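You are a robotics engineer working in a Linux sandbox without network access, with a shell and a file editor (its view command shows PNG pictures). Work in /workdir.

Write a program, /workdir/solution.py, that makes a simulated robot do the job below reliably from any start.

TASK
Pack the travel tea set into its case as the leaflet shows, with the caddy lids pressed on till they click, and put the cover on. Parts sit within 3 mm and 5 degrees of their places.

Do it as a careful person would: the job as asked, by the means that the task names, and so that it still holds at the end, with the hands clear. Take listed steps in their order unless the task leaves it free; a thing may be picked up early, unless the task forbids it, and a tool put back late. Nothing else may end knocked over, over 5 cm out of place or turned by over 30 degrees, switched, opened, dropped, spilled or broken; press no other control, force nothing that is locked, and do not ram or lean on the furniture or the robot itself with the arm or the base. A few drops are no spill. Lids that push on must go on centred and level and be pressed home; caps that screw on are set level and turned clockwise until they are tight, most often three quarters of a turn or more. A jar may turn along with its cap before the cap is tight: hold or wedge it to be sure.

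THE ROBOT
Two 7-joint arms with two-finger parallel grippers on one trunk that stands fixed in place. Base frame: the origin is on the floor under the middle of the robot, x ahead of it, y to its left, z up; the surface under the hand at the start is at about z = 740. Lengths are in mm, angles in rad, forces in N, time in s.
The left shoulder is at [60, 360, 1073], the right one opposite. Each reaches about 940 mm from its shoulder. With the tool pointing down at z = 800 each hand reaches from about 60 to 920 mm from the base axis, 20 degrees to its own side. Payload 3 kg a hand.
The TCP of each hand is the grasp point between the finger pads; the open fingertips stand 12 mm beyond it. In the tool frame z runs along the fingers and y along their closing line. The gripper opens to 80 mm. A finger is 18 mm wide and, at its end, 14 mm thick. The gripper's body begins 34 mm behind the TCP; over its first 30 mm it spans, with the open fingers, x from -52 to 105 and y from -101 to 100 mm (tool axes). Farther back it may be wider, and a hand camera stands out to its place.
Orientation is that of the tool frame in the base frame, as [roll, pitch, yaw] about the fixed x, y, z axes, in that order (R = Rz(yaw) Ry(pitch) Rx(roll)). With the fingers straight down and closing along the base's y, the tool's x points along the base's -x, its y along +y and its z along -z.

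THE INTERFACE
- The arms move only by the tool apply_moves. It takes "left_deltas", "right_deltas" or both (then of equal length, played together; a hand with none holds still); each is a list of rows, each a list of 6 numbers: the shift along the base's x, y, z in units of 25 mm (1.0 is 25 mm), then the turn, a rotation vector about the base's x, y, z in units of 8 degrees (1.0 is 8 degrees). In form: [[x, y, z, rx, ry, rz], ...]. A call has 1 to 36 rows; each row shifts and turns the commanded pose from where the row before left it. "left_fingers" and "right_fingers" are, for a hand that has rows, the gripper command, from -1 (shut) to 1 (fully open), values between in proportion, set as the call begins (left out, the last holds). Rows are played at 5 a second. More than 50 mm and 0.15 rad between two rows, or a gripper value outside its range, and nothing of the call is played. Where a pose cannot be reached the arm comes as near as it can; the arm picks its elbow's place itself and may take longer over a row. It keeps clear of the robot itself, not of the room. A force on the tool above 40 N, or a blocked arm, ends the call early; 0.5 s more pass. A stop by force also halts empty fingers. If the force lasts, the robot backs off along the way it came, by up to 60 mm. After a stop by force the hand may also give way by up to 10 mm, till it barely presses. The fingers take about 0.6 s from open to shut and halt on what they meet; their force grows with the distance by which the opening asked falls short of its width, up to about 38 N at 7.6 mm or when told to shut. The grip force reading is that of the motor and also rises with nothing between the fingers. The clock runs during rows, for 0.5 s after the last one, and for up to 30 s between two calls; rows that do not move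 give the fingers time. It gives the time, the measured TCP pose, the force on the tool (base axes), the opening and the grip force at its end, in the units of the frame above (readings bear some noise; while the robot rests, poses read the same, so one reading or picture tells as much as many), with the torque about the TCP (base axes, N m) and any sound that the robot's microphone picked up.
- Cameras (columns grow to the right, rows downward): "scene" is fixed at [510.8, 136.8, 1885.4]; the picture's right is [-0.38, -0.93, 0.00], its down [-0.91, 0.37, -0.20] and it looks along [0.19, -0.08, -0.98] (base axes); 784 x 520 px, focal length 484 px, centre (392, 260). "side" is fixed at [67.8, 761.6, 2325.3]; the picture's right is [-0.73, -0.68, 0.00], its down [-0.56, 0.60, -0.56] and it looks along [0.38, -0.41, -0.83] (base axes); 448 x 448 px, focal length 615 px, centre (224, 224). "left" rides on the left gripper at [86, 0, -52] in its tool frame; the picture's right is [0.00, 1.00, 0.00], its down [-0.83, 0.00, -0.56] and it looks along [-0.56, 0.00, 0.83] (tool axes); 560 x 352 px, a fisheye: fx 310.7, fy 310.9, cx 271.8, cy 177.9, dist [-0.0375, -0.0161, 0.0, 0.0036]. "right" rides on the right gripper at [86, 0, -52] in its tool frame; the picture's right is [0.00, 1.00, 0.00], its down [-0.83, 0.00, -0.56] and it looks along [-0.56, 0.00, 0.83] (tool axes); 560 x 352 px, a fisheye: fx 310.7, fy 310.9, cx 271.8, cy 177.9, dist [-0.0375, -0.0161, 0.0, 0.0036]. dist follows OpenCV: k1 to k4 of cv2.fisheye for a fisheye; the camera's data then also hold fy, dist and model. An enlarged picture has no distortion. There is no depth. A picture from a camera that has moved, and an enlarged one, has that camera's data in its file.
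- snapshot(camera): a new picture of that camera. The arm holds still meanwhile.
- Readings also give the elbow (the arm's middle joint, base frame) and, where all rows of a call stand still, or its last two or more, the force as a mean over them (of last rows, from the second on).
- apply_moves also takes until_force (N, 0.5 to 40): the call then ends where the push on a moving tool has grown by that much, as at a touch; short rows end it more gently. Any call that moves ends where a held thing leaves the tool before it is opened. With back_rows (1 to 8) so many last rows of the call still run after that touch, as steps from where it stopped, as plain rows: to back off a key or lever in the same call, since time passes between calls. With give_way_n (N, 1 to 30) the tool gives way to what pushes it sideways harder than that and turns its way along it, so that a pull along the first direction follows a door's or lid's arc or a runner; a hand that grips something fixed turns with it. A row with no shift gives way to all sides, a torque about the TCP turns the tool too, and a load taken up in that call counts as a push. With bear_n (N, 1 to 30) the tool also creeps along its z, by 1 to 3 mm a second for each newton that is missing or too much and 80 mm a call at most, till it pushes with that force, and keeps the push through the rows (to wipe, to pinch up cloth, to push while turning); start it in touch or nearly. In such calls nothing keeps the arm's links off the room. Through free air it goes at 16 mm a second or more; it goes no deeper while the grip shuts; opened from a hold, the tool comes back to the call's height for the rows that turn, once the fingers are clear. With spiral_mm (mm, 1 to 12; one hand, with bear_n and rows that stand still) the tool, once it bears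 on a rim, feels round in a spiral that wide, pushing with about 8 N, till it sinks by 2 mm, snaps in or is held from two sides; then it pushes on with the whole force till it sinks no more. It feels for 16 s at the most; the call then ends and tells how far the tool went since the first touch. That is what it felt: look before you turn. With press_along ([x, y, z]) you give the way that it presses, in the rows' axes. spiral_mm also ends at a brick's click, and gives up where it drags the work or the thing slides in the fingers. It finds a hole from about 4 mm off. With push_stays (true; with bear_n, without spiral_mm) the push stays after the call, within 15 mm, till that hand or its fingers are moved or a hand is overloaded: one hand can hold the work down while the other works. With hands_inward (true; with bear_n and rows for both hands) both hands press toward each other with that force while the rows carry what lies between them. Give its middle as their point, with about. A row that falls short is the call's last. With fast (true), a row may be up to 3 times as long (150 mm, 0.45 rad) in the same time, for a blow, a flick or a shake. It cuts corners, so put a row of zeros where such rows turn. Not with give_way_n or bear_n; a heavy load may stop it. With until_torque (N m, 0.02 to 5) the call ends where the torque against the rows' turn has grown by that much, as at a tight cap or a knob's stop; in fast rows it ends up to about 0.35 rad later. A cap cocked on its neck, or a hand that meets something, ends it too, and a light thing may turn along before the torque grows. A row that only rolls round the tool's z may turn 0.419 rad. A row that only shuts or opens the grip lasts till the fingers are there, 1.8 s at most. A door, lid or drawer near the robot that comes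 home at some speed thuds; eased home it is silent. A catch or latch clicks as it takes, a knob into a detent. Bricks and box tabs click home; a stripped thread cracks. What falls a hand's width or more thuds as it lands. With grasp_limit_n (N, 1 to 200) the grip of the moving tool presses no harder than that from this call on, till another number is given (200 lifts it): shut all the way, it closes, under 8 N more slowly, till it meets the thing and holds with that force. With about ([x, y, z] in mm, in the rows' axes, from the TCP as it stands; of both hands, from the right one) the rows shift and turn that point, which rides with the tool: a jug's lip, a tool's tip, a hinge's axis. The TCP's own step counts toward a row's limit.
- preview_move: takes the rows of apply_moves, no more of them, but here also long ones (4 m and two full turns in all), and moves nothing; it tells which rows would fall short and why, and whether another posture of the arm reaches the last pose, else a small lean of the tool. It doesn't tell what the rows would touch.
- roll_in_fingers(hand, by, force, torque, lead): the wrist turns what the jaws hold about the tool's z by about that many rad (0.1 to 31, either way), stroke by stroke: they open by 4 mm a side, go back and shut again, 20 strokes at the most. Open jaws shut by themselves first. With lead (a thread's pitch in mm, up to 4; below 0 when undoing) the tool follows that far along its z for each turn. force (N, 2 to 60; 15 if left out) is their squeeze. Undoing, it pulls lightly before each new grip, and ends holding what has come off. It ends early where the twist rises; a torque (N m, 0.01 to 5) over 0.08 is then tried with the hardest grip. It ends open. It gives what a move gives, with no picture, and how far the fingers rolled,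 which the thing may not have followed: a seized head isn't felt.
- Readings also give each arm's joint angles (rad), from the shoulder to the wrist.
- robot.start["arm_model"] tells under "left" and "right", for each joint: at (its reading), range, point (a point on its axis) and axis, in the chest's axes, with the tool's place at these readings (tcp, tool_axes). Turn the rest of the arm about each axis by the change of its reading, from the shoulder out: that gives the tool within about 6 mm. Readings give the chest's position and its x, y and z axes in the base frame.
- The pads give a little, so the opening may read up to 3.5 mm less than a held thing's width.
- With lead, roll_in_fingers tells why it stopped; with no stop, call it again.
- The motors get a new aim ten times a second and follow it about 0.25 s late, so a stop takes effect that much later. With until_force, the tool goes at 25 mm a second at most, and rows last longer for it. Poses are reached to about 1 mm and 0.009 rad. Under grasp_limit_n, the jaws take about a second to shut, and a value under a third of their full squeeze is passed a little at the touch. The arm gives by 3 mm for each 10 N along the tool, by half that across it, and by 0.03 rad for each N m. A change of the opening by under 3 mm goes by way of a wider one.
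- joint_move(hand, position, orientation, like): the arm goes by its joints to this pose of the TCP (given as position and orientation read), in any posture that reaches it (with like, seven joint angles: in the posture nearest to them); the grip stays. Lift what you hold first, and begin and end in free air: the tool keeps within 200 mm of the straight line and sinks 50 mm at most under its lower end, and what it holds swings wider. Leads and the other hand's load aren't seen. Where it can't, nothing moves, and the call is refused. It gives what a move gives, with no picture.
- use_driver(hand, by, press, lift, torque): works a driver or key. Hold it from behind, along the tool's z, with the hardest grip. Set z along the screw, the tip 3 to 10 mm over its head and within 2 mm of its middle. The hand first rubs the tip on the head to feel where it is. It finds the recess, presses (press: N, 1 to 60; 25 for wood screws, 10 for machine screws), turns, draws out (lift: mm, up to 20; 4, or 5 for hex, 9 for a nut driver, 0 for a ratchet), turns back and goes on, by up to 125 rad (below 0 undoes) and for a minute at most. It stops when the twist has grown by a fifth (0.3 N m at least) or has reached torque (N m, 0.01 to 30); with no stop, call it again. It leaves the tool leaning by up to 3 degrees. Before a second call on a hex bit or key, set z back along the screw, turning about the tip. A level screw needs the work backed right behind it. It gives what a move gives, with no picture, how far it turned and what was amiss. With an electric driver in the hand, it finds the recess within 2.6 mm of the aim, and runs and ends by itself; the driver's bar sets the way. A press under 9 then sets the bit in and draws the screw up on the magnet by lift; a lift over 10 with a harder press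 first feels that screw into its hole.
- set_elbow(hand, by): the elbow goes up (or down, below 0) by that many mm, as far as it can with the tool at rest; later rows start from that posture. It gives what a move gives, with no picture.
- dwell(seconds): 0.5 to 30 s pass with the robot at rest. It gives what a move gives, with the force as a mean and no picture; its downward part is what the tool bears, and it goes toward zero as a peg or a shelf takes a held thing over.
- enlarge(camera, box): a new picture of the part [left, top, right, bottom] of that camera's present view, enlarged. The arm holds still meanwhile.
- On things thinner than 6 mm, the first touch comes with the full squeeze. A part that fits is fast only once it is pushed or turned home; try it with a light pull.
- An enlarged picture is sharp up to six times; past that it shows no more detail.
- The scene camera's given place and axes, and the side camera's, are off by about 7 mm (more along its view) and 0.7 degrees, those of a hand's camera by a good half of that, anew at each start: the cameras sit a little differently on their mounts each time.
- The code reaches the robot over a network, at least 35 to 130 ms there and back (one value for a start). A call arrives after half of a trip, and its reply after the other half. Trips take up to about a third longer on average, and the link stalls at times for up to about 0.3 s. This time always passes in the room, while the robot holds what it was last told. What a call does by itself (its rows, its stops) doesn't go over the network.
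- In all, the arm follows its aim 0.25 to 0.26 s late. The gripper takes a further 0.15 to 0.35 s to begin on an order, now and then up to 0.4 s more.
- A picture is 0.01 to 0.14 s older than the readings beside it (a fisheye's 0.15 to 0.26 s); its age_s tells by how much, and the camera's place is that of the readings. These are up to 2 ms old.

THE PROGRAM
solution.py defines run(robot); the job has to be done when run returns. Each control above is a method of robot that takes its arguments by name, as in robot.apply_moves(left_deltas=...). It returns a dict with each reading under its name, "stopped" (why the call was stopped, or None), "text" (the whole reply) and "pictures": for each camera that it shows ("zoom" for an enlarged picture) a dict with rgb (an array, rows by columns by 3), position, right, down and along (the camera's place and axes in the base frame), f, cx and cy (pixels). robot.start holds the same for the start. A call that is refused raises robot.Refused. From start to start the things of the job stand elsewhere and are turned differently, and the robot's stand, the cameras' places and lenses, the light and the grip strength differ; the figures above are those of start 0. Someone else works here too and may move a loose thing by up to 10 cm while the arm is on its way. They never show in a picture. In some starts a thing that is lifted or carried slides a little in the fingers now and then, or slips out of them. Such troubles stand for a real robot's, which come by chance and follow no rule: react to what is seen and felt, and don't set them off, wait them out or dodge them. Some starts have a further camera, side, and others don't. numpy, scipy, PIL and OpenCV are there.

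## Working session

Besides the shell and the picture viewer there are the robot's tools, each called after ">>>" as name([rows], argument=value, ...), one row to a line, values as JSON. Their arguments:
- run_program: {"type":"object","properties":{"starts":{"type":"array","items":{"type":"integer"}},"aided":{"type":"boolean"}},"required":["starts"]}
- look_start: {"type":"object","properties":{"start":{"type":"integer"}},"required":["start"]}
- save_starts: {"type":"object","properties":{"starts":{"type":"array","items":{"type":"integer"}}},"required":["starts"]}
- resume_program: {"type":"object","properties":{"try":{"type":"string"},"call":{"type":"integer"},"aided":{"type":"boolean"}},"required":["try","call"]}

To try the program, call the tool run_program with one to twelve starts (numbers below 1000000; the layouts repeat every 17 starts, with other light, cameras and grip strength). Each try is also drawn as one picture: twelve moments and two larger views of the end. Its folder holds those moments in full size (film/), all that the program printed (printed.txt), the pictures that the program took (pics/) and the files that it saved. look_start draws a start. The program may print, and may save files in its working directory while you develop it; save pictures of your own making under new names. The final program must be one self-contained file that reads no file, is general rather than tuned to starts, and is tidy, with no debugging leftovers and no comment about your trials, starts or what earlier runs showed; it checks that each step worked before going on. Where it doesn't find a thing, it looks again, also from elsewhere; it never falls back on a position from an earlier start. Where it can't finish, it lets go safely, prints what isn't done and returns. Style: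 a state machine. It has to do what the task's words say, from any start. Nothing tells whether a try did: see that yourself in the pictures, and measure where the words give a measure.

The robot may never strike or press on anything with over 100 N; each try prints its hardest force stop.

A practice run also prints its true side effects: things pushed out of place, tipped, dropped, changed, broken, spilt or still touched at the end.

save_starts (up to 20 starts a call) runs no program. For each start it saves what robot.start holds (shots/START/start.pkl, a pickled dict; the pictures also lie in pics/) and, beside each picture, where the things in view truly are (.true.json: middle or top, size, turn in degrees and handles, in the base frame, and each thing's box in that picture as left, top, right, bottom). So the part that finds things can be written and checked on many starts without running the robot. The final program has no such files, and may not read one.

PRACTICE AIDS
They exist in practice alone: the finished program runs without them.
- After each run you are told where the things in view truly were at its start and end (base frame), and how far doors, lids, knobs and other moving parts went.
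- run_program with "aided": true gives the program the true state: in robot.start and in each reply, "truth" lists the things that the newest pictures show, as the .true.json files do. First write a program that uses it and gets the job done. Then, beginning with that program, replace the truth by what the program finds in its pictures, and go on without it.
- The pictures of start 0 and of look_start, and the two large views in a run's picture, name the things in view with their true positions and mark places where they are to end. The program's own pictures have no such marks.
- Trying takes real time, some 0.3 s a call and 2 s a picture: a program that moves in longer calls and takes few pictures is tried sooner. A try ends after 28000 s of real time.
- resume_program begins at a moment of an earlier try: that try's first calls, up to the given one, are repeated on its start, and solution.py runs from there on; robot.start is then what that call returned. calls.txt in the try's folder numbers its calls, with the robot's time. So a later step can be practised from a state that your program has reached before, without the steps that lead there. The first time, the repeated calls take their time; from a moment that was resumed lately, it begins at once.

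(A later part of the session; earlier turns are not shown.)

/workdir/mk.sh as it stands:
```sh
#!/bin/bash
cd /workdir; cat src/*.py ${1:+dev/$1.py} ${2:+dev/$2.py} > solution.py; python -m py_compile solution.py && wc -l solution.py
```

```bash
cd /workdir && cat src/a_shapes.py
```

```text
"""Packs the travel tea set into its case in the leaflet's order and puts the cover on.

Lengths are in mm and angles in rad. A pose is a 4 x 4 matrix in the base frame.
Every thing has a 3-D model that is fitted to the edges in the pictures.
"""
from dataclasses import dataclass
from enum import Enum, auto
from functools import cached_property
from itertools import islice

import cv2
import numpy as np
from scipy.optimize import least_squares, linear_sum_assignment
from scipy.spatial.transform import Rotation

DEG = np.pi / 180
UP = np.array([0.0, 0.0, 1.0])
UPSIDE_DOWN = np.diag([1.0, -1.0, -1.0])


# ---------------------------------------------------------------- poses

def rot(vector):
    return Rotation.from_rotvec(vector).as_matrix()


def rotvec(matrix):
    return Rotation.from_matrix(matrix).as_rotvec()


def make_pose(position=(0, 0, 0), matrix=np.eye(3)):
    pose = np.eye(4)
    pose[:3, :3], pose[:3, 3] = matrix, position
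    return pose


def upright(x, y, z, yaw=0.0):
    return make_pose((x, y, z), rot(UP * yaw))


def shifted(pose, shift):
    return make_pose(pose[:3, 3] + shift, pose[:3, :3])


def nudged(pose, step):
    """The pose shifted by step[:3] and turned about its own origin by step[3:] (base axes)."""
    return make_pose(pose[:3, 3] + step[:3], rot(step[3:]) @ pose[:3, :3])


def difference(pose, origin):
    """The step that nudges origin onto pose."""
    return np.r_[pose[:3, 3] - origin[:3, 3], rotvec(pose[:3, :3] @ origin[:3, :3].T)]


def inverse(pose):
    return np.linalg.inv(pose)


def carry(pose, points):
    return points @ pose[:3, :3].T + pose[:3, 3]


def norm(vectors):
    return np.linalg.norm(vectors, axis=-1)


def unit(vectors):
    return vectors / (norm(vectors)[..., None] + 1e-12)


def wrap(angle, period=2 * np.pi):
    return (angle + period / 2) % period - period / 2


def yaw_of(pose):
    return np.arctan2(pose[1, 0] - pose[0, 1], pose[0, 0] + pose[1, 1])


def lean_of(pose):
    return np.arccos(np.clip(pose[2, 2], -1, 1))


def heading(angle):
    return np.stack([np.cos(angle), np.sin(angle), np.zeros_like(angle)], -1)


def along(corners, spacing):
    """Evenly spread points on a polyline, with their tangents."""
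    corners = np.asarray(corners, float)
    points, tangents = [], []
    for a, b in zip(corners[:-1], corners[1:]):
        count = max(1, round(norm(b - a) / spacing))
        points.append(a + (np.arange(count)[:, None] + 0.5) / count * (b - a))
        tangents.append(np.tile(unit(b - a), (count, 1)))
    return np.vstack(points), np.vstack(tangents)


def joined(pairs):
    return tuple(np.vstack(column) for column in zip(*pairs))


def circle(x, y, z, radius, spacing):
    angle = np.linspace(0, 2 * np.pi, max(12, round(2 * np.pi * radius / spacing)), endpoint=False)
    return radius * heading(angle) + (x, y, z), heading(angle + np.pi / 2)


def rectangle(x0, x1, y0, y1, z, spacing):
    return along([(x0, y0, z), (x1, y0, z), (x1, y1, z), (x0, y1, z), (x0, y0, z)], spacing)


# ---------------------------------------------------------------- solids
# A solid gives its signed distance, points on its skin, and the edges seen from an eye point.

class Section:
    """A polygon with a table of its signed distances."""
    CELL, MARGIN = 0.25, 6.0

    def __init__(self, corners):
        self.corners = np.array(corners, float)
        self.low = self.corners.min(0) - self.MARGIN
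        self.high = self.corners.max(0) + self.MARGIN
        columns, rows = np.rint((self.high - self.low) / self.CELL).astype(int) + 1
        mask = np.zeros((rows, columns), np.uint8)
        cv2.fillPoly(mask, [np.rint((self.corners - self.low) / self.CELL).astype(np.int32)], 1)
        outside, inside = (cv2.distanceTransform(m, cv2.DIST_L2, 5) for m in (1 - mask, mask))
        self.table = (outside - np.maximum(inside - 1, 0)) * self.CELL

    def distance(self, a, b):
        ca, cb = np.clip(a, self.low[0], self.high[0]), np.clip(b, self.low[1], self.high[1])
        rows = np.rint((cb - self.low[1]) / self.CELL).astype(int)
        columns = np.rint((ca - self.low[0]) / self.CELL).astype(int)
        return self.table[rows, columns] + np.maximum(abs(a - ca), abs(b - cb))


class Lathe:
    """A profile of (radius, height) turned about z; it starts and ends on the axis, from below."""

    def __init__(self, profile, creases):
        self.profile, self.creases = np.array(profile, float), creases
        self.section = Section(np.vstack([self.profile, self.profile[::-1] * (-1, 1)]))
        self.normals = unit(np.diff(self.profile, axis=0))[:, ::-1] * (1, -1)

    def distance(self, points):
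        return self.section.distance(np.hypot(points[..., 0], points[..., 1]), points[..., 2])

    def skin(self, spacing):
        rings = np.vstack([along(self.profile, spacing)[0], self.profile[1:-1]])
        return np.vstack([circle(0, 0, z, r, spacing)[0] for r, z in rings])

    def edges(self, eye):
        found = []
        for i, (r, z) in enumerate(self.profile[1:-1], 1):
            points, tangents = circle(0, 0, z, r, 2.5)
            sight = eye - points
            outward = (sight[:, :2] * points[:, :2]).sum(1) / r
            below, above = (nr * outward + nz * sight[:, 2] > 0 for nr, nz in self.normals[i - 1:i + 1])
            keep = (below != above) | (below & (i in self.creases))
            found.append((points[keep], tangents[keep]))
        for (r0, z0), (r1, z1), (nr, nz) in zip(self.profile, self.profile[1:], self.normals):
            cosine = (nr * r0 + nz * (z0 - eye[2])) / (nr * np.hypot(eye[0], eye[1]) + 1e-9)
            if abs(cosine) < 1 and abs(z1 - z0) > 2.5:
                for angle in np.arctan2(eye[1], eye[0]) + np.arccos(cosine) * np.array([-1, 1]):
                    found.append(along([r0 * heading(angle) + UP * z0, r1 * heading(angle) + UP * z1], 2.5))
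        return joined(found)


class LippedLathe(Lathe):
    """A lathe whose rim, given by the (radius, height) of its edges, is drawn out to a pouring lip toward +x."""

    def __init__(self, profile, creases, rim):
        super().__init__(profile, creases)
        angles = np.linspace(-0.4, 0.4, 27)
        self.lip = [(r * heading(angles) + UP * z, heading(angles + np.pi / 2)) for r, z in rim]
        self.neck = self.profile[:, 1].max() - 18

    def _drawn_out(self, points, sign=1):
        angle = np.arctan2(points[..., 1], points[..., 0])
        share = np.clip((points[..., 2] - self.neck) / 18, 0, 1)
        return points + sign * (4.7 * share * np.exp(-(angle / 0.18) ** 2))[..., None] * heading(angle)

    def distance(self, points):
        return super().distance(self._drawn_out(points, -1))

    def skin(self, spacing):
        return self._drawn_out(super().skin(spacing))

    def edges(self, eye):
        points, tangents = super().edges(eye)
        plain = (abs(np.arctan2(points[:, 1], points[:, 0])) > 0.4) | (points[:, 2] < self.neck)
        points, tangents = joined([(points[plain], tangents[plain]), *self.lip])
        return self._drawn_out(points), unit(self._drawn_out(points + 0.1 * tangents) - self._drawn_out(points))


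class Tube:
    """A round bar along knots of (x, z, radius) in the plane y = 0."""

    def __init__(self, knots, has_mouth=False):
        self.knots, self.has_mouth = np.array([(x, 0, z, r) for x, z, r in knots], float), has_mouth

    def distance(self, points):
        nearest = np.inf
        for a, b in zip(self.knots, self.knots[1:]):
            run = b[:3] - a[:3]
            share = np.clip((points - a[:3]) @ run / (run @ run), 0, 1)
            gap = norm(points - a[:3] - share[..., None] * run) - a[3] - share * (b[3] - a[3])
            nearest = np.minimum(nearest, gap)
        return nearest

    def skin(self, spacing):
        spine, tangents = along(self.knots, spacing)
        across = np.cross(unit(tangents[:, :3]), (0, 1, 0))
        angles = np.arange(0, 2 * np.pi, min(spacing / self.knots[:, 3].max(), 1.0))
        return np.vstack([spine[:, :3] + spine[:, 3:] * (np.cos(a) * across + (0, np.sin(a), 0)) for a in angles])

    def edges(self, eye):
        spine, tangents = along(self.knots, 2.0)
        middle, radius, tangents = spine[:, :3], spine[:, 3:], unit(tangents[:, :3])
        side = np.cross(tangents, unit(eye - middle))
        keep = norm(side) > 0.4
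        flanks = [((middle + sign * radius * unit(side))[keep], tangents[keep]) for sign in (-1, 1)]
        axes = np.array([np.cross((0, 1, 0), tangents[-1]), (0, 1, 0), tangents[-1]])
        mouth, run = circle(0, 0, 0, radius[-1, 0], 2.0)
        return joined(flanks + [(self.knots[-1, :3] + mouth @ axes, run @ axes)] * self.has_mouth)


class Bar:
    """A section of (y, z) drawn out along x."""

    def __init__(self, corners, half_length, creases):
        self.section, self.half = Section(corners), half_length
        self.ring = np.array(corners + corners[:1], float)
        lines = [along([(-half_length, *corners[i]), (half_length, *corners[i])], 5.0) for i in creases]
        ends = [along(np.c_[np.full(len(self.ring), x), self.ring], 2.0) for x in (-half_length, half_length)]
        self.lines = joined(lines + ends)

    def distance(self, points):
        return np.maximum(self.section.distance(points[..., 1], points[..., 2]), abs(points[..., 0]) - self.half)

    def skin(self, spacing):
        ring = np.vstack([along(self.ring, spacing)[0], self.ring])
        places = np.linspace(-self.half, self.half, round(2 * self.half / spacing) + 1)
        return np.vstack([np.c_[np.full(len(ring), x), ring] for x in places])

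    def edges(self, eye):
        return self.lines


class Block:
    """A box between two corners, with the edges that are to be looked for."""

    def __init__(self, low, high, lines=(np.empty((0, 3)), np.empty((0, 3)))):
        self.low, self.high, self.lines = np.minimum(low, high), np.maximum(low, high), lines

    def distance(self, points):
        return np.maximum(self.low - points, points - self.high).max(-1)

    def skin(self, spacing):
        ticks = [np.linspace(a, b, int(np.ceil((b - a) / spacing)) + 1) for a, b in zip(self.low, self.high)]
        faces = [[t[[0, -1]] if i == k else t for i, t in enumerate(ticks)] for k in range(3)]
        return np.vstack([np.stack(np.meshgrid(*face), -1).reshape(-1, 3) for face in faces])

    def edges(self, eye):
        return self.lines


class Hood(Block):
    """A box that is open below."""

    def skin(self, spacing):
        points = super().skin(spacing)
        return points[(points[:, 2] > self.low[2]) | (abs(points[:, :2]) == self.high[:2]).any(1)]


# ---------------------------------------------------------------- the tea set

CASE_TOP, CASE_RIM, POCKET_FLOOR, SLOT_FLOOR, COVER_TOP = 36.0, 26.0, 18.0, 29.0, 80.5
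POCKETS = {"cup 1": (-98, -56, 22), "cup 2": (-32, -56, 22), "cup 3": (34, -56, 22),
           "blue": (103, -50, 23), "red": (103, 50, 23), "pitcher": (34, 50, 28), "teapot": (-66, 50, 33)}
SCOOP_SLOT, TEAPOT_SLOT = (-86, 26, -20, 10), (-126, -6, 41, 59)


def depth_in_pockets(points):
    """How far points of the case's frame lie inside the outline of a pocket (below 0: outside all)."""
    x, y = points[..., 0], points[..., 1]
    depths = [r - np.hypot(x - px, y - py) for px, py, r in POCKETS.values()]
    depths += [np.minimum.reduce([x - x0, x1 - x, y - y0, y1 - y]) for x0, x1, y0, y1 in (SCOOP_SLOT, TEAPOT_SLOT)]
    return np.max(depths, 0)


class Insert(Block):
    """The case's cork insert with its pockets."""

    def __init__(self):
        outlines = [circle(x, y, CASE_TOP, r, 5.0) for x, y, r in POCKETS.values()]
        outlines += [rectangle(*box, CASE_TOP, 5.0) for box in (SCOOP_SLOT, TEAPOT_SLOT)]
        points, tangents = joined(outlines)
        keep = depth_in_pockets(points) < 0.1
        super().__init__((-135, -90, POCKET_FLOOR), (135, 90, CASE_TOP), (points[keep], tangents[keep]))

    def distance(self, points):
        return np.maximum(super().distance(points), depth_in_pockets(points))

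    def skin(self, spacing):
        points = super().skin(spacing)
        return points[depth_in_pockets(points) < 0]

    def edges(self, eye):
        """The pockets and the cork's sides, but for a side so aslant that its two edges cannot be told apart."""
        points, tangents = rectangle(-135, 135, -90, 90, CASE_TOP, 5.0)
        facing = (np.cross(tangents, UP) * unit(eye - points)).sum(1)
        upper, lower = (facing < 0.04) | (facing > 0.25), facing > 0.25
        return joined([self.lines, (points[upper], tangents[upper]),
                       (points[lower] - UP * (CASE_TOP - CASE_RIM), tangents[lower])])


@dataclass(eq=False)
class Kind:
    """A sort of thing. Its frame stands in the middle of its foot, z up."""
    name: str
    colour: str
    solids: list
    period: float = 0.0     # the turn about z after which it looks the same; 0 for a round thing
    rims: tuple = ()        # (radius, height) of the circles that it shows from above
    width: float = 0.0      # between the pads
    grips: tuple = ()       # (height of the fingertips, offset of the pads from its axis, cost)
    mouth: tuple = ()       # (radius, height) of the opening by which it can be drawn along the table
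    spread: float = 5.0     # by how much the fingers open to leave it
    across: bool = False    # the pads must close along its y
    squeeze: float = 20.0
    jolts: tuple = ()       # x, y, z and turn by which a fit may be off, since it took one edge for another
    hold: tuple = (0, 0, 0, 0)      # x, y, z and turn of the frame in which the grips are given

    def distance(self, points):
        return np.min([solid.distance(points) for solid in self.solids], 0)

    def edges(self, eye):
        return joined([solid.edges(eye) for solid in self.solids])

    @cached_property
    def body(self):
        """The kind without handle, spout or lip."""
        main = self.solids[0]
        if isinstance(main, Lathe):
            return Kind(self.name, self.colour, [Lathe(main.profile, main.creases)])
        return Kind(self.name, self.colour, [main], self.period)

    @cached_property
    def resting(self):
        """For each lean in degrees, the lean at which it comes to rest when it is let go on the table."""
        leans, skin = np.arange(181), self.body.skin - self.body.skin.mean(0)
        heights = -(np.outer(np.cos(leans * DEG), skin[:, 2]) + np.outer(np.sin(leans * DEG), skin[:, 0])).min(1)
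        for _ in range(90):
            near = np.clip(leans[:, None] + (0, -2, 2), 0, 180)
            leans = near[np.arange(181), heights[near].argmin(1)]
        return leans

    @cached_property
    def fine_skin(self):
        return np.vstack([solid.skin(1.3) for solid in self.solids])

    @cached_property
    def skin(self):
        spacing = 4.0 if self.radius < 100 else 12.0
        return np.vstack([solid.skin(spacing) for solid in self.solids])

    @cached_property
    def radius(self):
        return max(norm(solid.skin(6.0)[:, :2]).max() for solid in self.solids)

    @cached_property
    def height(self):
        return max(solid.skin(6.0)[:, 2].max() for solid in self.solids)


def caddy(colour):
    body = Lathe([(0, 0), (20, 0), (22, 2), (22, 50), (20, 50), (20, 57.3), (18.4, 59), (0, 59)], (4,))
    return Kind(colour + " caddy", colour, [body], rims=((20, 57.3),), width=44,
                grips=((30, 0, 0), (37, 0, 1)))


CASE = Kind("case", "cork", [Insert(), Block((-141, -96, 0), (141, 96, POCKET_FLOOR))]
            + [Block((x, -96, 0), (x * 141 / 135, 96, CASE_RIM)) for x in (-135, 135)]
            + [Block((-141, y, 0), (141, y * 96 / 90, CASE_RIM)) for y in (-90, 90)], 2 * np.pi,
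            width=25, grips=((24, 0, 0), (28, 0, 2)), spread=15.0, across=True, squeeze=30.0,
            hold=(1, -56, 0, np.pi / 2))
COVER = Kind("cover", "wood", [
    Hood((-141, -96, 0), (141, 96, COVER_TOP), joined(
        [rectangle(-141, 141, -96, 96, z, 7.0) for z in (0, COVER_TOP)]
        + [along([(x, y, 0), (x, y, COVER_TOP)], 7.0) for x in (-141, 141) for y in (-96, 96)])),
    Tube([(-50, COVER_TOP, 6), (-50, 98, 6), (-46.5, 106.5, 6), (-38, 110, 6),
          (38, 110, 6), (46.5, 106.5, 6), (50, 98, 6), (50, COVER_TOP, 6)])],
    np.pi, width=12, grips=((101, 0, 0),), spread=20.0, across=True, squeeze=200.0)
SCOOP = Kind("scoop", "wood", [
    Bar([(-8.7, 0), (8.7, 0), (14, 5.4), (14, 17.8), (11, 17.8), (11, 7.7), (7.3, 3.4), (-7.3, 3.4), (-11, 7.7),
         (-11, 17.8), (-14, 17.8), (-14, 5.4)], 55, (2, 3, 4, 9, 10, 11))],
    np.pi, width=28, across=True,
    grips=((11, 0, 0), (12.5, 0, 1), (11, 12, 0.5), (11, 24, 1.2), (11, 34, 2.2), (11, 44, 4)),
    jolts=((8, 0, 0, 0), (0, 3, 0, 0), (0, 0, 3, 0), (0, 0, 0, 0.055), (0, 1.5, 0, 0.03), (0, 1.5, 0, -0.03)))
CUP = Kind("cup", "green", [
    Lathe([(0, 0), (12.1, 0), (13.3, 1), (26.3, 30.9), (25.7, 32), (24.3, 32), (23.9, 31.1), (13.9, 9.3), (0, 9.3)],
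          (7,))],
    rims=((26.3, 31.5),), width=53, grips=((23, 0, 0), (25, 0, 1)), mouth=(21.0, 31.5))
BLUE_CADDY, RED_CADDY = caddy("blue"), caddy("red")
CADDY_LID = Kind("caddy lid", "gold", [
    Lathe([(0, 9.5), (20.3, 9.5), (20.3, 0), (23, 0), (23, 12.2), (21.5, 14.4), (0, 14.4)], (2, 3, 5))],
    rims=((23, 12.2),), width=46, grips=((2.5, 0, 0), (4, 0, 1)), squeeze=30.0)
PITCHER = Kind("pitcher", "green", [
    LippedLathe([(0, 0), (24, 0), (27, 2.8), (27, 57.1), (26.3, 58), (24.5, 58), (24, 57.1), (24, 5.2), (0, 5.2)],
                (7,), ((27, 57.2), (24.3, 57.7)))],
    2 * np.pi, rims=((27, 57.5), (24.3, 57.5)), width=54, grips=((30, 0, 0), (38, 0, 1)), mouth=(24.0, 57.5),
    jolts=((0, 0, 0, 0.06),))
TEAPOT = Kind("teapot", "green", [
    Lathe([(0, 0), (22, 0), (31.7, 14.2), (31.7, 33.5), (24.2, 49.2), (22.7, 50.2), (21.4, 49.1), (29.5, 33),
           (29.5, 14), (21, 3), (0, 3)], (6,)),
    Tube([(-30, 36.5, 3.3), (-44, 39.3, 3.3), (-50.6, 37.8, 3.3), (-54.2, 31, 3.3), (-53.4, 23, 3.3),
          (-48.1, 17.2, 3.3), (-32, 14.7, 3.3)]),
    Tube([(32, 22.3, 6.4), (41.1, 25.8, 5.8), (44.7, 28.9, 5.5), (53.3, 46.8, 3.5)], True)],
    2 * np.pi, rims=((21.5, 49.2),), width=64, squeeze=30.0,
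    grips=((22.5, 0, 0), (25, 0, 1), (22.5, 5, 1.5), (27, 0, 3), (13, 0, 0), (13, 6, 1)), mouth=(21.4, 49.1),
    jolts=((0, 0, 0, 0.05), (0, 0, 0, 0.11)))
STRAINER = Kind("strainer", "steel", [
    Lathe([(0, 0), (14.5, 0), (23, 13), (23, 17.6), (28.7, 17.6), (28.7, 26.6), (21, 26.6), (21, 14), (13.4, 2.4),
           (0, 2.4)], (4, 5, 6, 8))],
    rims=((28.7, 26.6), (21, 26.6)), width=57.6, grips=((16, 0, 0), (19.5, 0, 1)), mouth=(21.0, 26.6))
INFUSER = Kind("infuser", "steel", [
    Lathe([(0, 0), (16.5, 0), (20, 5), (20, 34.3), (24.1, 34.3), (24.1, 43.3), (17.8, 43.3), (17.8, 2), (0, 2)],
          (4, 5, 6))],
    rims=((24.1, 43.3), (17.8, 43.3)), width=48.2, grips=((35.5, 0, 0), (37, 0, 1)), mouth=(17.8, 43.3))
TEAPOT_LID = Kind("teapot lid", "green", [
    Lathe([(0, 0), (15, 0), (16.5, 2), (16.5, 6), (24.3, 6), (24.3, 8.8), (6, 14.5), (7, 17), (7, 24.4), (5.8, 25.6),
           (0, 25.6)], ())],
    rims=((24.3, 7.5),), width=14, grips=((16.5, 0, 0), (18, 0, 1)))


@dataclass(eq=False)
class Thing:
    kind: Kind
    pose: np.ndarray
    match: float = 0.0      # the share of its edges that the last fit found
    edges_seen: int = 0     # how many points of its edges that fit had in view

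    @property
    def position(self):
        return self.pose[:3, 3]

    @property
    def middle(self):
        return carry(self.pose, UP * self.kind.height / 2)

    @property
    def toppled(self):
        return lean_of(self.pose) > 25 * DEG

    def distance(self, points):
        return self.kind.distance(carry(inverse(self.pose), points))

    def skin(self):
        return carry(self.pose, self.kind.skin)


def fingers(opening):
    """Both fingers in the tool frame, each as a pad and two steps of its shank."""
    half = opening / 2
    steps = ((9, 0, 14.5, 12, -6), (10, 0, 21, -6, -14), (11, 0, 26.5, -14, -34))
    return [Block((-x, side * (half + inner), z0), (x, side * (half + outer), z1))
            for side in (-1, 1) for x, inner, outer, z0, z1 in steps]


HAND_BODY = [Block((-19, -103, -34), (19, 103, -60)), Block((-26, -103, -60), (26, 103, -105)),
             Block((-52, -17, -43), (-27, 17, -86)), Block((26, -16, -70), (76, 16, -100)),
             Block((74, -16, -46), (109, 16, -85)), Block((-48, -48, -105), (48, 48, -200))]
```

```bash
cd /workdir && cat src/b_vision.py src/c_search.py | head -c 29500
```

```text
# ---------------------------------------------------------------- pictures

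def sample(image, pixels):
    """Bilinear values of an image at an array of pixels."""
    flat = pixels.reshape(-1, 2).astype(np.float32)
    grid = np.pad(flat, ((0, -len(flat) % 1000 or 1000), (0, 0))).reshape(-1, 1000, 2)
    values = cv2.remap(image, grid, None, cv2.INTER_LINEAR, borderMode=cv2.BORDER_REPLICATE)
    return values.reshape(-1, *image.shape[2:])[:len(flat)].reshape(*pixels.shape[:-1], *image.shape[2:])


class Lens:
    """A camera's place and projection, with the correction (shift, turn) of its mount."""

    def __init__(self, data, mount):
        self.data = data
        u, _, vt = np.linalg.svd(np.array([data["right"], data["down"], data["along"]]))
        self.given_axes = u @ vt
        self.centre = np.array([data["cx"], data["cy"]]) - 0.5
        self.size = np.array(data["rgb"].shape[1::-1])
        self.remount(mount)

    def remount(self, mount):
        self.mount, self.axes = mount, rot(mount[3:]) @ self.given_axes
        self.eye = self.data["position"] + mount[:3] @ self.given_axes

    def project(self, points):
        local = (points - self.eye) @ self.axes.T
        if self.data.get("model") != "fisheye":
            return self.centre + self.data["f"] * local[..., :2] / np.maximum(local[..., 2:], 1.0)
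        angle = np.arctan2(norm(local[..., :2]), local[..., 2])
        bent = angle * (1 + sum(k * angle ** (2 * i + 2) for i, k in enumerate(self.data["dist"])))
        return self.centre + unit(local[..., :2]) * bent[..., None] * (self.data["f"], self.data["fy"])

    def pixels_per_mm(self, point):
        return self.data["f"] / max((point - self.eye) @ self.axes[2], 20.0)

    def covers(self, pixels, border=3):
        return ((pixels > border) & (pixels < self.size - 1 - border)).all(-1)


class View(Lens):
    """An undistorted picture. blockers are things of the robot that hide parts of it."""
    FAINT = 7.0     # an edge of this many grey levels counts half

    def __init__(self, data, mount, blockers=()):
        super().__init__(data, mount)
        self.blockers, self.image = list(blockers), data["rgb"]

    @cached_property
    def smooth(self):
        return cv2.GaussianBlur(self.image.astype(np.float32), (0, 0), 0.7)

    def window(self, pixels, margin):
        """The part of the picture that holds the pixels, and its first corner."""
        low = np.clip(pixels.reshape(-1, 2).min(0) - margin, 0, self.size - 2).astype(int)
        high = np.clip(pixels.reshape(-1, 2).max(0) + margin, low + 2, self.size).astype(int)
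        return self.image[low[1]:high[1], low[0]:high[0]], low

    def part(self, points):
        """The view cut down to the points."""
        image, (left, top) = self.window(self.project(points), 4)
        data = dict(self.data, rgb=image.copy(), cx=self.data["cx"] - left, cy=self.data["cy"] - top)
        return View(data, self.mount, self.blockers)

    def edges_at(self, pixels, blur):
        """The edge field at an array of pixels."""
        image, corner = self.window(pixels, 4 * blur + 6)
        return sample(edge_field(image, blur), pixels - corner)

    def painted(self, pixels, radius):
        """A mask of the picture that is set within the radius of the pixels."""
        mask = np.ones(self.image.shape[:2], np.uint8)
        mask[tuple(np.rint(pixels[self.covers(pixels, 0)]).astype(int).T[::-1])] = 0
        return cv2.distanceTransform(mask, cv2.DIST_L2, 3) <= radius

    def on_plane(self, pixels, z):
        rays = np.concatenate([(pixels - self.centre) / self.data["f"], np.ones_like(pixels[..., :1])], -1) @ self.axes
        return self.eye + rays * ((z - self.eye[2]) / np.minimum(rays[..., 2:], -1e-3))

    def visible(self, points, owner, others):
        """Which points of the owner lie in the picture with nothing in front of them."""
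        seen = self.covers(self.project(points))
        sight = unit(self.eye - points)
        for thing in [owner, *others, *self.blockers]:
            size = np.hypot(thing.kind.radius, thing.kind.height / 2) + 2
            ahead = ((thing.middle - points) * sight).sum(1)
            near = seen & (ahead > -size) & (norm(thing.middle - points - ahead[:, None] * sight) < size)
            if near.any():
                steps = np.maximum(ahead[near, None] + np.linspace(-size, size, 48), 1.0)
                steps = np.minimum(steps, norm(self.eye - points[near])[:, None])
                depth = thing.distance(points[near, None] + steps[..., None] * sight[near, None]).min(1)
                seen[near] = depth > (-0.3 if thing is owner else 0.7)
        return seen

    def outline(self, thing, others):
        """The thing's visible edges: points in its own frame, their pixels and their normals."""
        points, tangents = thing.kind.edges(carry(inverse(thing.pose), self.eye))
        keep = self.visible(carry(thing.pose, points), thing, others)
        points, tangents = points[keep], tangents[keep]
        pixels = self.project(carry(thing.pose, points))
        run = unit(self.project(carry(thing.pose, points + 0.2 * tangents)) - pixels)
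        return points, pixels, run[:, ::-1] * (-1, 1)

    def nearest_edges(self, pixels, normals, reach):
        """For each pixel, the way along its normal to the best edge within reach, and that edge's contrast."""
        ticks = np.arange(-round(2 * reach) - 3, round(2 * reach) + 4) / 2
        colours = sample(self.smooth, pixels[:, None] + ticks[:, None] * normals[:, None])
        contrast = norm(colours[:, 4:] - colours[:, :-4])
        before, here, after, ticks = contrast[:, :-2], contrast[:, 1:-1], contrast[:, 2:], ticks[3:-3]
        merit = np.sqrt(here) * ((here >= before) & (here > after)) / (1 + (ticks / reach) ** 2)
        best = np.arange(len(pixels)), merit.argmax(1)
        bend = np.minimum(before[best] - 2 * here[best] + after[best], -1e-6)
        way = ticks[best[1]] + np.clip(0.25 * (before[best] - after[best]) / bend, -0.25, 0.25)
        return way, here[best] * (merit[best] > 0)


def edge_field(image, blur):
    """Per pixel, the doubled direction of the colour gradient; its length nears 1 on a clear edge."""
    blur = max(0.8, round(blur * 2) / 2)
    field = np.zeros((*image.shape[:2], 2), np.float32)
    strength = np.full(image.shape[:2], 3 * (2 * View.FAINT) ** 2, np.float32)
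    for channel in range(3):
        smooth = cv2.GaussianBlur(image[..., channel].astype(np.float32), (0, 0), blur)
        gx, gy = (cv2.Sobel(smooth, cv2.CV_32F, i, 1 - i, scale=blur / 3.2) for i in (1, 0))
        field[..., 0] += gx * gx - gy * gy
        field[..., 1] += 2 * gx * gy
        strength += gx * gx + gy * gy
    field /= strength[..., None]
    return field


def doubled(normals):
    return np.stack([normals[..., 0] ** 2 - normals[..., 1] ** 2, 2 * normals[..., 0] * normals[..., 1]], -1)


# ---------------------------------------------------------------- fitting models to pictures

def slide(thing, view, others, reach, cell, axes=np.eye(3)[:2]):
    """Shifts the thing over a grid along two axes to where its edges agree best. Returns the agreement."""
    points, pixels, normals = view.outline(thing, others)
    thing.match, thing.edges_seen = 0.0, len(points)
    if len(points) < 12:
        return 0.0
    world = carry(thing.pose, points)
    ticks = np.arange(-reach, reach + cell / 2, cell)
    shifts = np.stack(np.meshgrid(ticks, ticks), -1).reshape(-1, 2)
    slopes = np.stack([view.project(world + axis) - pixels for axis in axes])
    edges = view.edges_at(pixels + np.tensordot(shifts, slopes, 1), 0.6 * cell * view.pixels_per_mm(thing.middle))
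    agreement = np.einsum("ijk,jk", edges, doubled(normals)) / len(points)
    thing.pose, thing.match = shifted(thing.pose, shifts[agreement.argmax()] @ axes), agreement.max()
    return thing.match


def likeliest(trials):
    """The trial with the most edges found, less a price for those missed."""
    price = 0.55 * max(trial.match for trial in trials)
    return max(trials, key=lambda trial: trial.edges_seen * (trial.match - price))


def swivel(thing, view, others, turns, reach, cell):
    """Like slide, trying each of the turns about the thing's axis as well."""
    trials = [Thing(thing.kind, thing.pose @ upright(0, 0, 0, turn)) for turn in turns]
    for trial in trials:
        slide(trial, view, others, reach, cell)
    thing.pose = likeliest(trials).pose


STANDING = np.array([20, 20, 0.001, 1e-5, 1e-5, 0.3])
FREE = np.array([20, 20, 20, 0.3, 0.3, 0.3])
ASIDE = np.array([20, 0.12, 0.05, 1e-4, 0.002, 1e-4])
SUNK = np.array([0.08, 0.12, 20, 1e-4, 0.002, 1e-4])
SPUN = np.array([0.1, 0.1, 0.001, 1e-5, 1e-5, 0.3])


def fit(thing, views, others, slack=STANDING, reaches=(2.0, 1.2, 0.7, 0.5), axes=np.eye(3)):
    """Refines the thing's pose on the edges of the views and sets its match.

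    slack is how far it may shift along and turn about the axes (columns) for the price of one misfit edge.
    """
    pivot = make_pose(UP * thing.kind.height / 2)
    start, step = thing.pose @ pivot, np.zeros(6)
    probes = np.diag([0.1, 0.1, 0.1, 0.002, 0.002, 0.002])

    def placed(change):
        return nudged(start, change) @ inverse(pivot)

    for reach in reaches:
        rows, misses, weights = [], [], []
        for view in views:
            scale = view.pixels_per_mm(thing.middle)
            points, pixels, normals = view.outline(thing, others)
            way, contrast = view.nearest_edges(pixels, normals, max(reach * scale, 1.5))
            slopes = [((view.project(carry(placed(step + p), points)) - pixels) * normals).sum(1) / p.sum()
                      for p in probes]
            spread = max(0.25 * reach * scale, 0.45)
            rows.append(np.stack(slopes, 1) / spread)
            misses.append(way / spread)
            weights.append(contrast ** 2 / (contrast ** 2 + View.FAINT ** 2))
        rows, misses, weights = np.vstack(rows), np.concatenate(misses), np.concatenate(weights)
        thing.edges_seen = len(misses)
        if len(misses) < 12:
            thing.match = 0.0
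            return 0.0
        stiffness = np.kron(np.eye(2), axes) / slack ** 2 @ np.kron(np.eye(2), axes.T)
        if not thing.kind.period:
            stiffness[3:, 3:] += 1e8 * np.outer(thing.pose[:3, 2], thing.pose[:3, 2])
        change = np.zeros(6)
        for _ in range(6):
            trust = weights / (1 + (misses - rows @ change) ** 2)
            change = np.linalg.solve(rows.T * trust @ rows + stiffness, rows.T * trust @ misses - stiffness @ step)
        step += change
        thing.pose = placed(step)
    thing.match = float(np.mean(weights * (abs(misses - rows @ change) < 2)))
    return thing.match


def fit_from(starts, kind, views, others, slack):
    """The best of the fits from several poses."""
    trials = [Thing(kind, pose) for pose in starts]
    for trial in trials:
        fit(trial, views, others, slack)
    return likeliest(trials)


def fit_well(thing, views, others, slack=STANDING):
    """Like fit, but a thing whose edges are easily mixed up is jolted as long as that helps."""
    fit(thing, views, others, slack)
    jolts = [np.multiply(jolt, sign) for jolt in thing.kind.jolts for sign in (-1, 1) if slack is FREE or not jolt[2]]
    for _ in range(3 if jolts else 0):
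        best = fit_from([thing.pose @ upright(*jolt) for jolt in jolts], thing.kind, views, others, slack)
        if best.match < thing.match + 0.02:
            break
        thing.pose, thing.match, thing.edges_seen = best.pose, best.match, best.edges_seen
    return thing.match


def fit_held(thing, view, others, closing):
    """Fits a thing between pads that close along the given line, and returns its match.

    It may sit off along the pads or have slid down between them, and the teapot may have spun. One view hardly
    tells how far away a thing is, so any other change must fit much better.
    """
    if thing.kind is TEAPOT:
        fit_well(thing, [view], others, SPUN)
    level = unit(np.cross(closing, UP))
    axes, trials = np.stack([level, closing, np.cross(level, closing)], 1), []
    for spans, slack, price in (((8, 0.5), ASIDE, 0.0), ((0.5, 8), SUNK, 0.02), ((16, 16), FREE, 0.2)):
        near, far = Thing(thing.kind, thing.pose), Thing(thing.kind, thing.pose)
        slide(far, view, others, max(spans), max(spans) / 12, (axes[:, [0, 2]] * spans / max(spans)).T)
        for trial in (near, far):
            reaches = (3.0, 2.0, 1.2, 0.7, 0.5)[slack is not FREE:]
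            trials.append((fit(trial, [view], others, slack, reaches, axes) - price, trial))
    best = max(trials, key=lambda pair: pair[0])[1]
    thing.pose, thing.match = best.pose, best.match
    return fit_well(thing, [view], others, SPUN) if thing.kind is TEAPOT else thing.match


def orient(thing, view, others, reach):
    """Finds a round thing, and the way that its spout or lip points."""
    if slide(thing, view, others, reach, 1.0) < 0.25:
        return
    slack, first = np.array([20, 20, 2, 1e-5, 1e-5, 0.3]), Thing(thing.kind, thing.pose)
    fit(first, [view], others, slack)
    swivel(first, view, others, np.arange(0, 360, 3) * DEG, 0, 1.2)
    second = Thing(thing.kind, first.pose)
    swivel(second, view, others, np.arange(168, 193, 3) * DEG, 0, 1.2)
    best = fit_from([first.pose, second.pose], thing.kind, [view], others, slack)
    thing.pose = make_pose(thing.position, best.pose[:3, :3])


def sighting(case, view):
    """The case as one view shows it, however far off the camera's mount is."""
    trials = [Thing(CASE, shifted(case.pose, depth * view.axes[2])) for depth in (-9, 0, 9)]
    for trial in trials:
        swivel(trial, view, [], np.arange(-4.5, 4.6, 1.5) * DEG, 48, 3.0)
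        fit(trial, [view], [], FREE, (5, 3, 2, 1.2, 0.8, 0.8))
    return max(trials, key=lambda trial: trial.match)


def calibrate(views, case, case_slack):
    """Refines the case's pose and returns the correction of a camera's mount; None if the views do not agree."""
    slack, guess = np.r_[5, 5, 5, np.full(3, 0.5 * DEG), case_slack], np.zeros(12)
    sightings = [sighting(case, view) for view in views]

    def misses(x):
        pose, found = nudged(case.pose, x[6:] * slack[6:]), []
        for view, points, pixels, normals in marks:
            view.remount(x[:6] * slack[:6])
            found.append(((view.project(carry(pose, points)) - pixels) * normals).sum(1))
        return found

    for reach in (1.5, 4.0, 2.0, 1.5):
        marks, counts = [], []
        for view, seen in zip(views, sightings):
            points, pixels, normals = view.outline(seen, [])
            way, contrast = view.nearest_edges(pixels, normals, reach)
            good = (contrast > 2 * View.FAINT) & (abs(way) < 0.7 * reach)
            marks.append((view, points[good], (pixels + way[:, None] * normals)[good], normals[good]))
            counts.append(len(points) + 1)
        guess = least_squares(lambda x: np.concatenate([*misses(x), 0.7 * x]), guess, loss="soft_l1").x
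        shares = [(abs(left) < 1).sum() / count for left, count in zip(misses(guess), counts)]
        sightings = [Thing(CASE, nudged(case.pose, guess[6:] * slack[6:]))] * len(views)
    if min(shares) < 0.55 or norm(guess[:6]) > 7:
        return None
    case.pose = sightings[0].pose
    return guess[:6] * slack[:6]


# ---------------------------------------------------------------- searching the table

WORKSPACE = np.array([(560.0, -660.0), (1100.0, 560.0)])
HUES = {"green": (110, 185), "gold": (66, 105), "cork": (53, 72), "wood": (25, 56), "red": (-20, 28),
        "blue": (-155, -80)}     # direction, in degrees, of (log red/green, log green/blue) seen from grey


def tint(colours):
    return np.log((colours[..., :2] + 4) / (colours[..., 1:] + 4))


def has_colour(tints, colour):
    strength = norm(tints)
    if colour == "steel":
        return strength < 0.12
    low, high = HUES[colour]
    hue = np.arctan2(tints[..., 1], tints[..., 0]) / DEG
    return ((hue - low) % 360 < high - low) & (strength > {"green": 0.08, "blue": 0.12}.get(colour, 0.2))


def workspace_grid(z, cell):
    x, y = (np.arange(low, high, cell) for low, high in WORKSPACE.T)
    return np.stack([*np.meshgrid(x, y, indexing="ij"), np.full((len(x), len(y)), z)], -1)


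def peaks(score, floor, apart, most):
    """The highest local maxima of an image, as (row, column)."""
    tops = (score >= cv2.dilate(score, np.ones((apart, apart), np.uint8))) & (score > floor)
    return np.argwhere(tops)[np.argsort(-score[tops])[:most]]


class Search:
    """Finds things on the table in one view."""

    def __init__(self, view, table):
        self.view, self.table = view, table
        colours, inside = self.flat(table, 8.0)
        tints = tint(colours[inside])
        self.grey = np.median(np.vstack([tints[norm(tints) < 0.25], (0, 0)]), 0)

    def flat(self, z, cell):
        """The view laid out on the level plane at z (rows along x), and where it shows that plane."""
        pixels = self.view.project(workspace_grid(z, cell))
        colours = sample(self.view.smooth, pixels)
        return colours, self.view.covers(pixels) & (colours.sum(-1) > 3)

    def coloured(self, colour):
        """Which pixels of the view have the colour."""
        return np.array([has_colour(tint(row) - self.grey, colour) for row in self.view.smooth])

    def mask(self, colour, z, cell):
        colours, inside = self.flat(z, cell)
        return has_colour(tint(colours) - self.grey, colour) & inside

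    def colour_share(self, thing, others):
        """The share of the thing's visible skin that has its colour."""
        points = thing.skin()
        points = points[::max(1, len(points) // 300)]
        points = points[self.view.visible(points, thing, others)]
        tints = tint(sample(self.view.smooth, self.view.project(points))) - self.grey
        return has_colour(tints, thing.kind.colour).mean() if len(points) > 5 else 0.0

    def ring_guesses(self, kind):
        """Places where the circles of a round thing show."""
        score = 0.0
        for radius, height in kind.rims:
            offsets = np.stack(np.mgrid[-32:33, -32:33][::-1], -1).astype(float)
            ring = np.exp(-(norm(offsets) - radius) ** 2)
            kernel = doubled(unit(offsets)) * (ring / ring.sum())[..., None]
            edges = edge_field(self.flat(self.table + height, 1.0)[0], 0.8)
            score = score + sum(cv2.filter2D(edges[..., k], -1, kernel[..., k]) for k in (0, 1)) / len(kind.rims)
        return [upright(*(WORKSPACE[0] + peak), self.table) for peak in peaks(score, 0.12, 9, 24)]

    def shape_guesses(self, kind, cell, height, depth):
        """Places and turns at which an oblong thing, from depth below the height to as far above, fills its colour."""
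        mask = self.mask(kind.colour, self.table + height, cell).astype(np.float32)
        if not mask.any():
            return []
        sight = workspace_grid(self.table + height, cell)[mask > 0].mean(0) - self.view.eye
        parallax = np.outer([-depth, 0, depth], sight / sight[2] - UP)[:, None, None]
        half = int((kind.radius + depth) / cell) + 9
        offsets = np.stack([*np.mgrid[-half:half + 1, -half:half + 1] * cell, np.zeros((2 * half + 1,) * 2)], -1)
        low, high = kind.skin.min(0), kind.skin.max(0)
        best, best_yaw = np.zeros_like(mask), np.zeros_like(mask)
        for yaw in np.arange(0, kind.period, 5 * DEG):
            local = (offsets + parallax) @ rot(UP * yaw)
            outside = Block(low - UP, high).distance(local + UP * high[2] / 2).min(0)
            top = (outside < 0) & (depth_in_pockets(local[1]) < 0 if kind is CASE else True)
            around = ~top & (outside < 8 * cell)
            kernel = top / top.sum() - 0.7 * around / around.sum()
            score = cv2.filter2D(mask, -1, kernel, borderType=cv2.BORDER_CONSTANT)
            best_yaw[score > best], best = yaw, np.maximum(score, best)
        return [upright(*(WORKSPACE[0] + peak * cell), self.table, best_yaw[tuple(peak)])
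                for peak in peaks(best, 0.3, 15, 3)]

    def guesses(self, kind):
        if kind.rims:
            return self.ring_guesses(kind)
        return self.shape_guesses(kind, *{CASE: (3.0, CASE_TOP, 0), COVER: (3.0, 40, 40), SCOOP: (1.5, 12, 0)}[kind])

    def has_its_colour(self, thing, others):
        return self.colour_share(thing, others) > {"red": 0.12, "blue": 0.12, "wood": 0.45}.get(thing.kind.colour, 0.68)

    def settle(self, thing, others):
        """Fits a guess. Returns the evidence for it: the edges found, less a price for those missed."""
        if thing.kind in (TEAPOT, PITCHER):
            orient(thing, self.view, others, 3)
        elif thing.kind.period:
            swivel(thing, self.view, others, np.arange(-4, 4.1, 2) * DEG, thing.kind.radius / 4, 2.0)
        else:
            slide(thing, self.view, others, 3, 1.0)
        fit_well(thing, [self.view], others)
        return thing.edges_seen * (thing.match - 0.4) * self.has_its_colour(thing, others)

    def find(self, wanted, known):
        """The things, of the wanted kinds and beside the known ones, that the view shows."""
        sites = []
        for kind in dict.fromkeys(wanted):
            guesses = (Thing(kind, pose) for pose in self.guesses(kind))
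            likely = (thing for thing in guesses if not overlaps(thing, known)
                      and (kind.radius > 50 and not kind.rims or self.has_its_colour(thing, known)))
            for thing in islice(likely, wanted.count(kind) + 4):
                evidence = self.settle(thing, known)
                if evidence > 4 and not overlaps(thing, known):
                    sites.append((evidence, thing))
        groups = []
        for evidence, thing in sorted(sites, key=lambda site: -site[0]):
            group = next((group for first, group in groups if overlaps(thing, [first])), None)
            if group is None:
                groups.append((thing, group := {}))
            group.setdefault(thing.kind, (evidence, thing))
        table = np.reshape([group.get(kind, (0,))[0] for _, group in groups for kind in wanted],
                           (len(groups), len(wanted)))
        return [groups[i][1][wanted[j]][1] for i, j in zip(*linear_sum_assignment(-table)) if table[i, j] > 0]


def overlaps(thing, others):
    """Whether the thing would stand where one of the others does."""
    for other in others:
        if norm(thing.middle[:2] - other.middle[:2]) < thing.kind.radius + other.kind.radius:
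            for a, b in ((thing, other), (other, thing)):
                hull = cv2.convexHull(carry(a.pose, a.kind.body.skin)[:, :2].astype(np.float32))
                if cv2.pointPolygonTest(hull, tuple(b.middle[:2]), True) > -8:
                    return True
    return False


# ---------------------------------------------------------------- things that have fallen

def postures(kind):
    """Rotations that sample the ways in which a thing may lie, but for a round one's turn about its axis."""
    if kind.period:
        angles = [(yaw, pitch, roll) for yaw in range(0, 180, 9) for pitch in (0, -15, 15)
                  for roll in (0, -30, 30, -90, 90, 180)]
    else:
        angles = [(yaw, lean, 0) for lean in range(0, 181, 15)
                  for yaw in np.linspace(0, 360, max(1, round(22 * np.sin(lean * DEG))), endpoint=False)]
    return Rotation.from_euler("ZYX", angles, degrees=True).as_matrix()


def strange_sites(kind, search, first_image, known):
    """Points over the table at which edges of the kind's colour show that were not there at first."""
    view = search.view
    scale = view.pixels_per_mm(known[0].position)
    strange = norm(edge_field(view.image, 1.0))
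    strange *= search.coloured(kind.colour)
    change = cv2.absdiff(*(cv2.GaussianBlur(image, (0, 0), 0.7) for image in (view.image, first_image)))
    strange *= cv2.GaussianBlur(np.array([norm(row) for row in change], np.float32), (0, 0), 2 * scale) > 12
    for thing in known:
        if thing.kind is CASE:
            rims = np.vstack([rectangle(-141, 141, -96, 96, z, 2.0)[0] for z in (0, CASE_RIM)])
            strange[view.painted(view.project(carry(thing.pose, rims)), 4 * scale)] = 0
        elif kind.colour in (thing.kind.colour, "steel"):
            strange[view.painted(view.project(carry(thing.pose, thing.kind.fine_skin)), 2.5 * scale)] = 0
    score = cv2.GaussianBlur(strange, (0, 0), 0.55 * kind.radius * scale)
    sites = view.on_plane(peaks(score, 0.008, int(60 * scale), 9)[:, ::-1].astype(float), search.table + 40)
    return [site for site in sites if (WORKSPACE[0] < site[:2]).all() and (site[:2] < WORKSPACE[1]).all()][:3]


def rough_poses(kind, site, views, known, table):
    """For each posture, the place near the first view's ray through the site that agrees best with the edges of the
    kind's colour that known things do not account for. The best poses come first."""
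    ray = (site - views[0].eye) / (site - views[0].eye)[2]
    steps = np.mgrid[-24:25:4, -24:25:4, 8:97:4].reshape(3, -1).T + UP * (table - site[2])
    places, sights, found = site + steps @ np.array([(1, 0, 0), (0, 1, 0), ray]), [], []
    for view in views:
        scale = view.pixels_per_mm(site)
        counted = view.painted(np.argwhere(Search(view, table).coloured(kind.colour))[:, ::-1], 1.5 * scale)
        for thing in known:
            if thing.kind.colour == kind.colour and norm(thing.middle - site) < 200:
                counted &= ~view.painted(view.outline(thing, known)[1], 2.6 * scale)
        image = cv2.GaussianBlur(edge_field(view.image, 0.6 * scale) * counted[..., None], (0, 0), 1.6 * scale)
        growth = norm(site - view.eye) / norm(places - view.eye)
        sights.append((view, image, view.project(places)[:, None], growth[:, None, None]))
    for axes in postures(kind):
        thing, score = Thing(kind, make_pose(site - axes[:, 2] * kind.height / 2, axes)), 0.0
        for view, image, middles, growth in sights:
            _, pixels, normals = (column[::3] for column in view.outline(thing, []))
            edges = sample(image, middles + growth * (pixels - view.project(site)))
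            score = score + np.einsum("ijk,jk", edges, doubled(normals)) / np.sqrt(len(pixels) + 1)
        score[places[:, 2] - site[2] + thing.skin()[:, 2].min() < table - 6] = 0
        found.append((score.max(), shifted(thing.pose, places[score.argmax()] - site)))
    return [pose for _, pose in sorted(found, key=lambda pair: -pair[0])]


def rests(thing, others, table):
    """Whether the thing touches the table or another thing, without sinking in."""
    skin = thing.skin()
    return abs(min(skin[:, 2].min() - table, *(other.distance(skin).min() for other in others))) < 3.5


def find_fallen(kind, site, views, known, table, places):
    """A thing of the kind that lies in any way near the site, or stands in one of the places; else None."""
    flips = [make_pose(UP * (kind.height + off), UPSIDE_DOWN) for off in (-8, 0, 8)]
    trials = [Thing(kind.body, pose) for pose in rough_poses(kind.body, site, views, known, table)[:10] + places]
    for trial in trials:
        fit(trial, views, known, FREE, (5, 4, 3, 2, 1.2, 0.7, 0.5))
    for pose in [trial.pose for trial in sorted(trials, key=lambda trial: -trial.match)[:2]] + places[:1]:
        for flip in flips:
            trials.append(Thing(kind.body, pose @ flip))
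            fit(trials[-1], views, known, FREE, (3, 2, 1.2, 0.7, 0.5))
    trials = [trial for trial in trials if rests(trial, known, table)]
    if not trials:
        return None
    thing = Thing(kind, likeliest(trials).pose)
    if kind.period == 2 * np.pi:
        turned = [thing.pose @ upright(0, 0, 0, turn) for turn in np.arange(0, 360, 10) * DEG]
        thing = fit_from(turned, kind, views, known, FREE)
    return thing if fit_well(thing, views, known, FREE) > 0.42 else None


def find_cover(search):
    """The cover, also where it rests aslant on other things; else None."""
    view, trials = search.view, []
    for guess in search.guesses(COVER)[:2]:
        ray = (view.eye - guess[:3, 3]) / (view.eye - guess[:3, 3])[2]
        for height, *tilt in [(0, 0, 0), (35, 0, 0), (30, 0.2, 0), (30, -0.2, 0), (30, 0, 0.15), (30, 0, -0.15)]:
            trials.append(Thing(COVER, shifted(guess, ray * height) @ make_pose(matrix=rot((*tilt, 0)))))
            swivel(trials[-1], view, [], np.array([-4, 0, 4]) * DEG, 24, 4.0)
            fit(trials[-1], [view], [], FREE, (10, 7, 5, 3, 2, 1.2, 0.7, 0.5))
    return max((trial for trial in trials if trial.match > 0.45), key=lambda trial: trial.match, default=None)
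```

```bash
cd /workdir && awk 'length>120{print FILENAME": "FNR": "length}' src/*.py; ./mk.sh && cp -r src src_033 && grep -n -E "open\(|pickle|DEV|truth" solution.py; python -m pyflakes solution.py 2>&1 | head
```

```text
2306 solution.py
python3.13: No module named pyflakes
```

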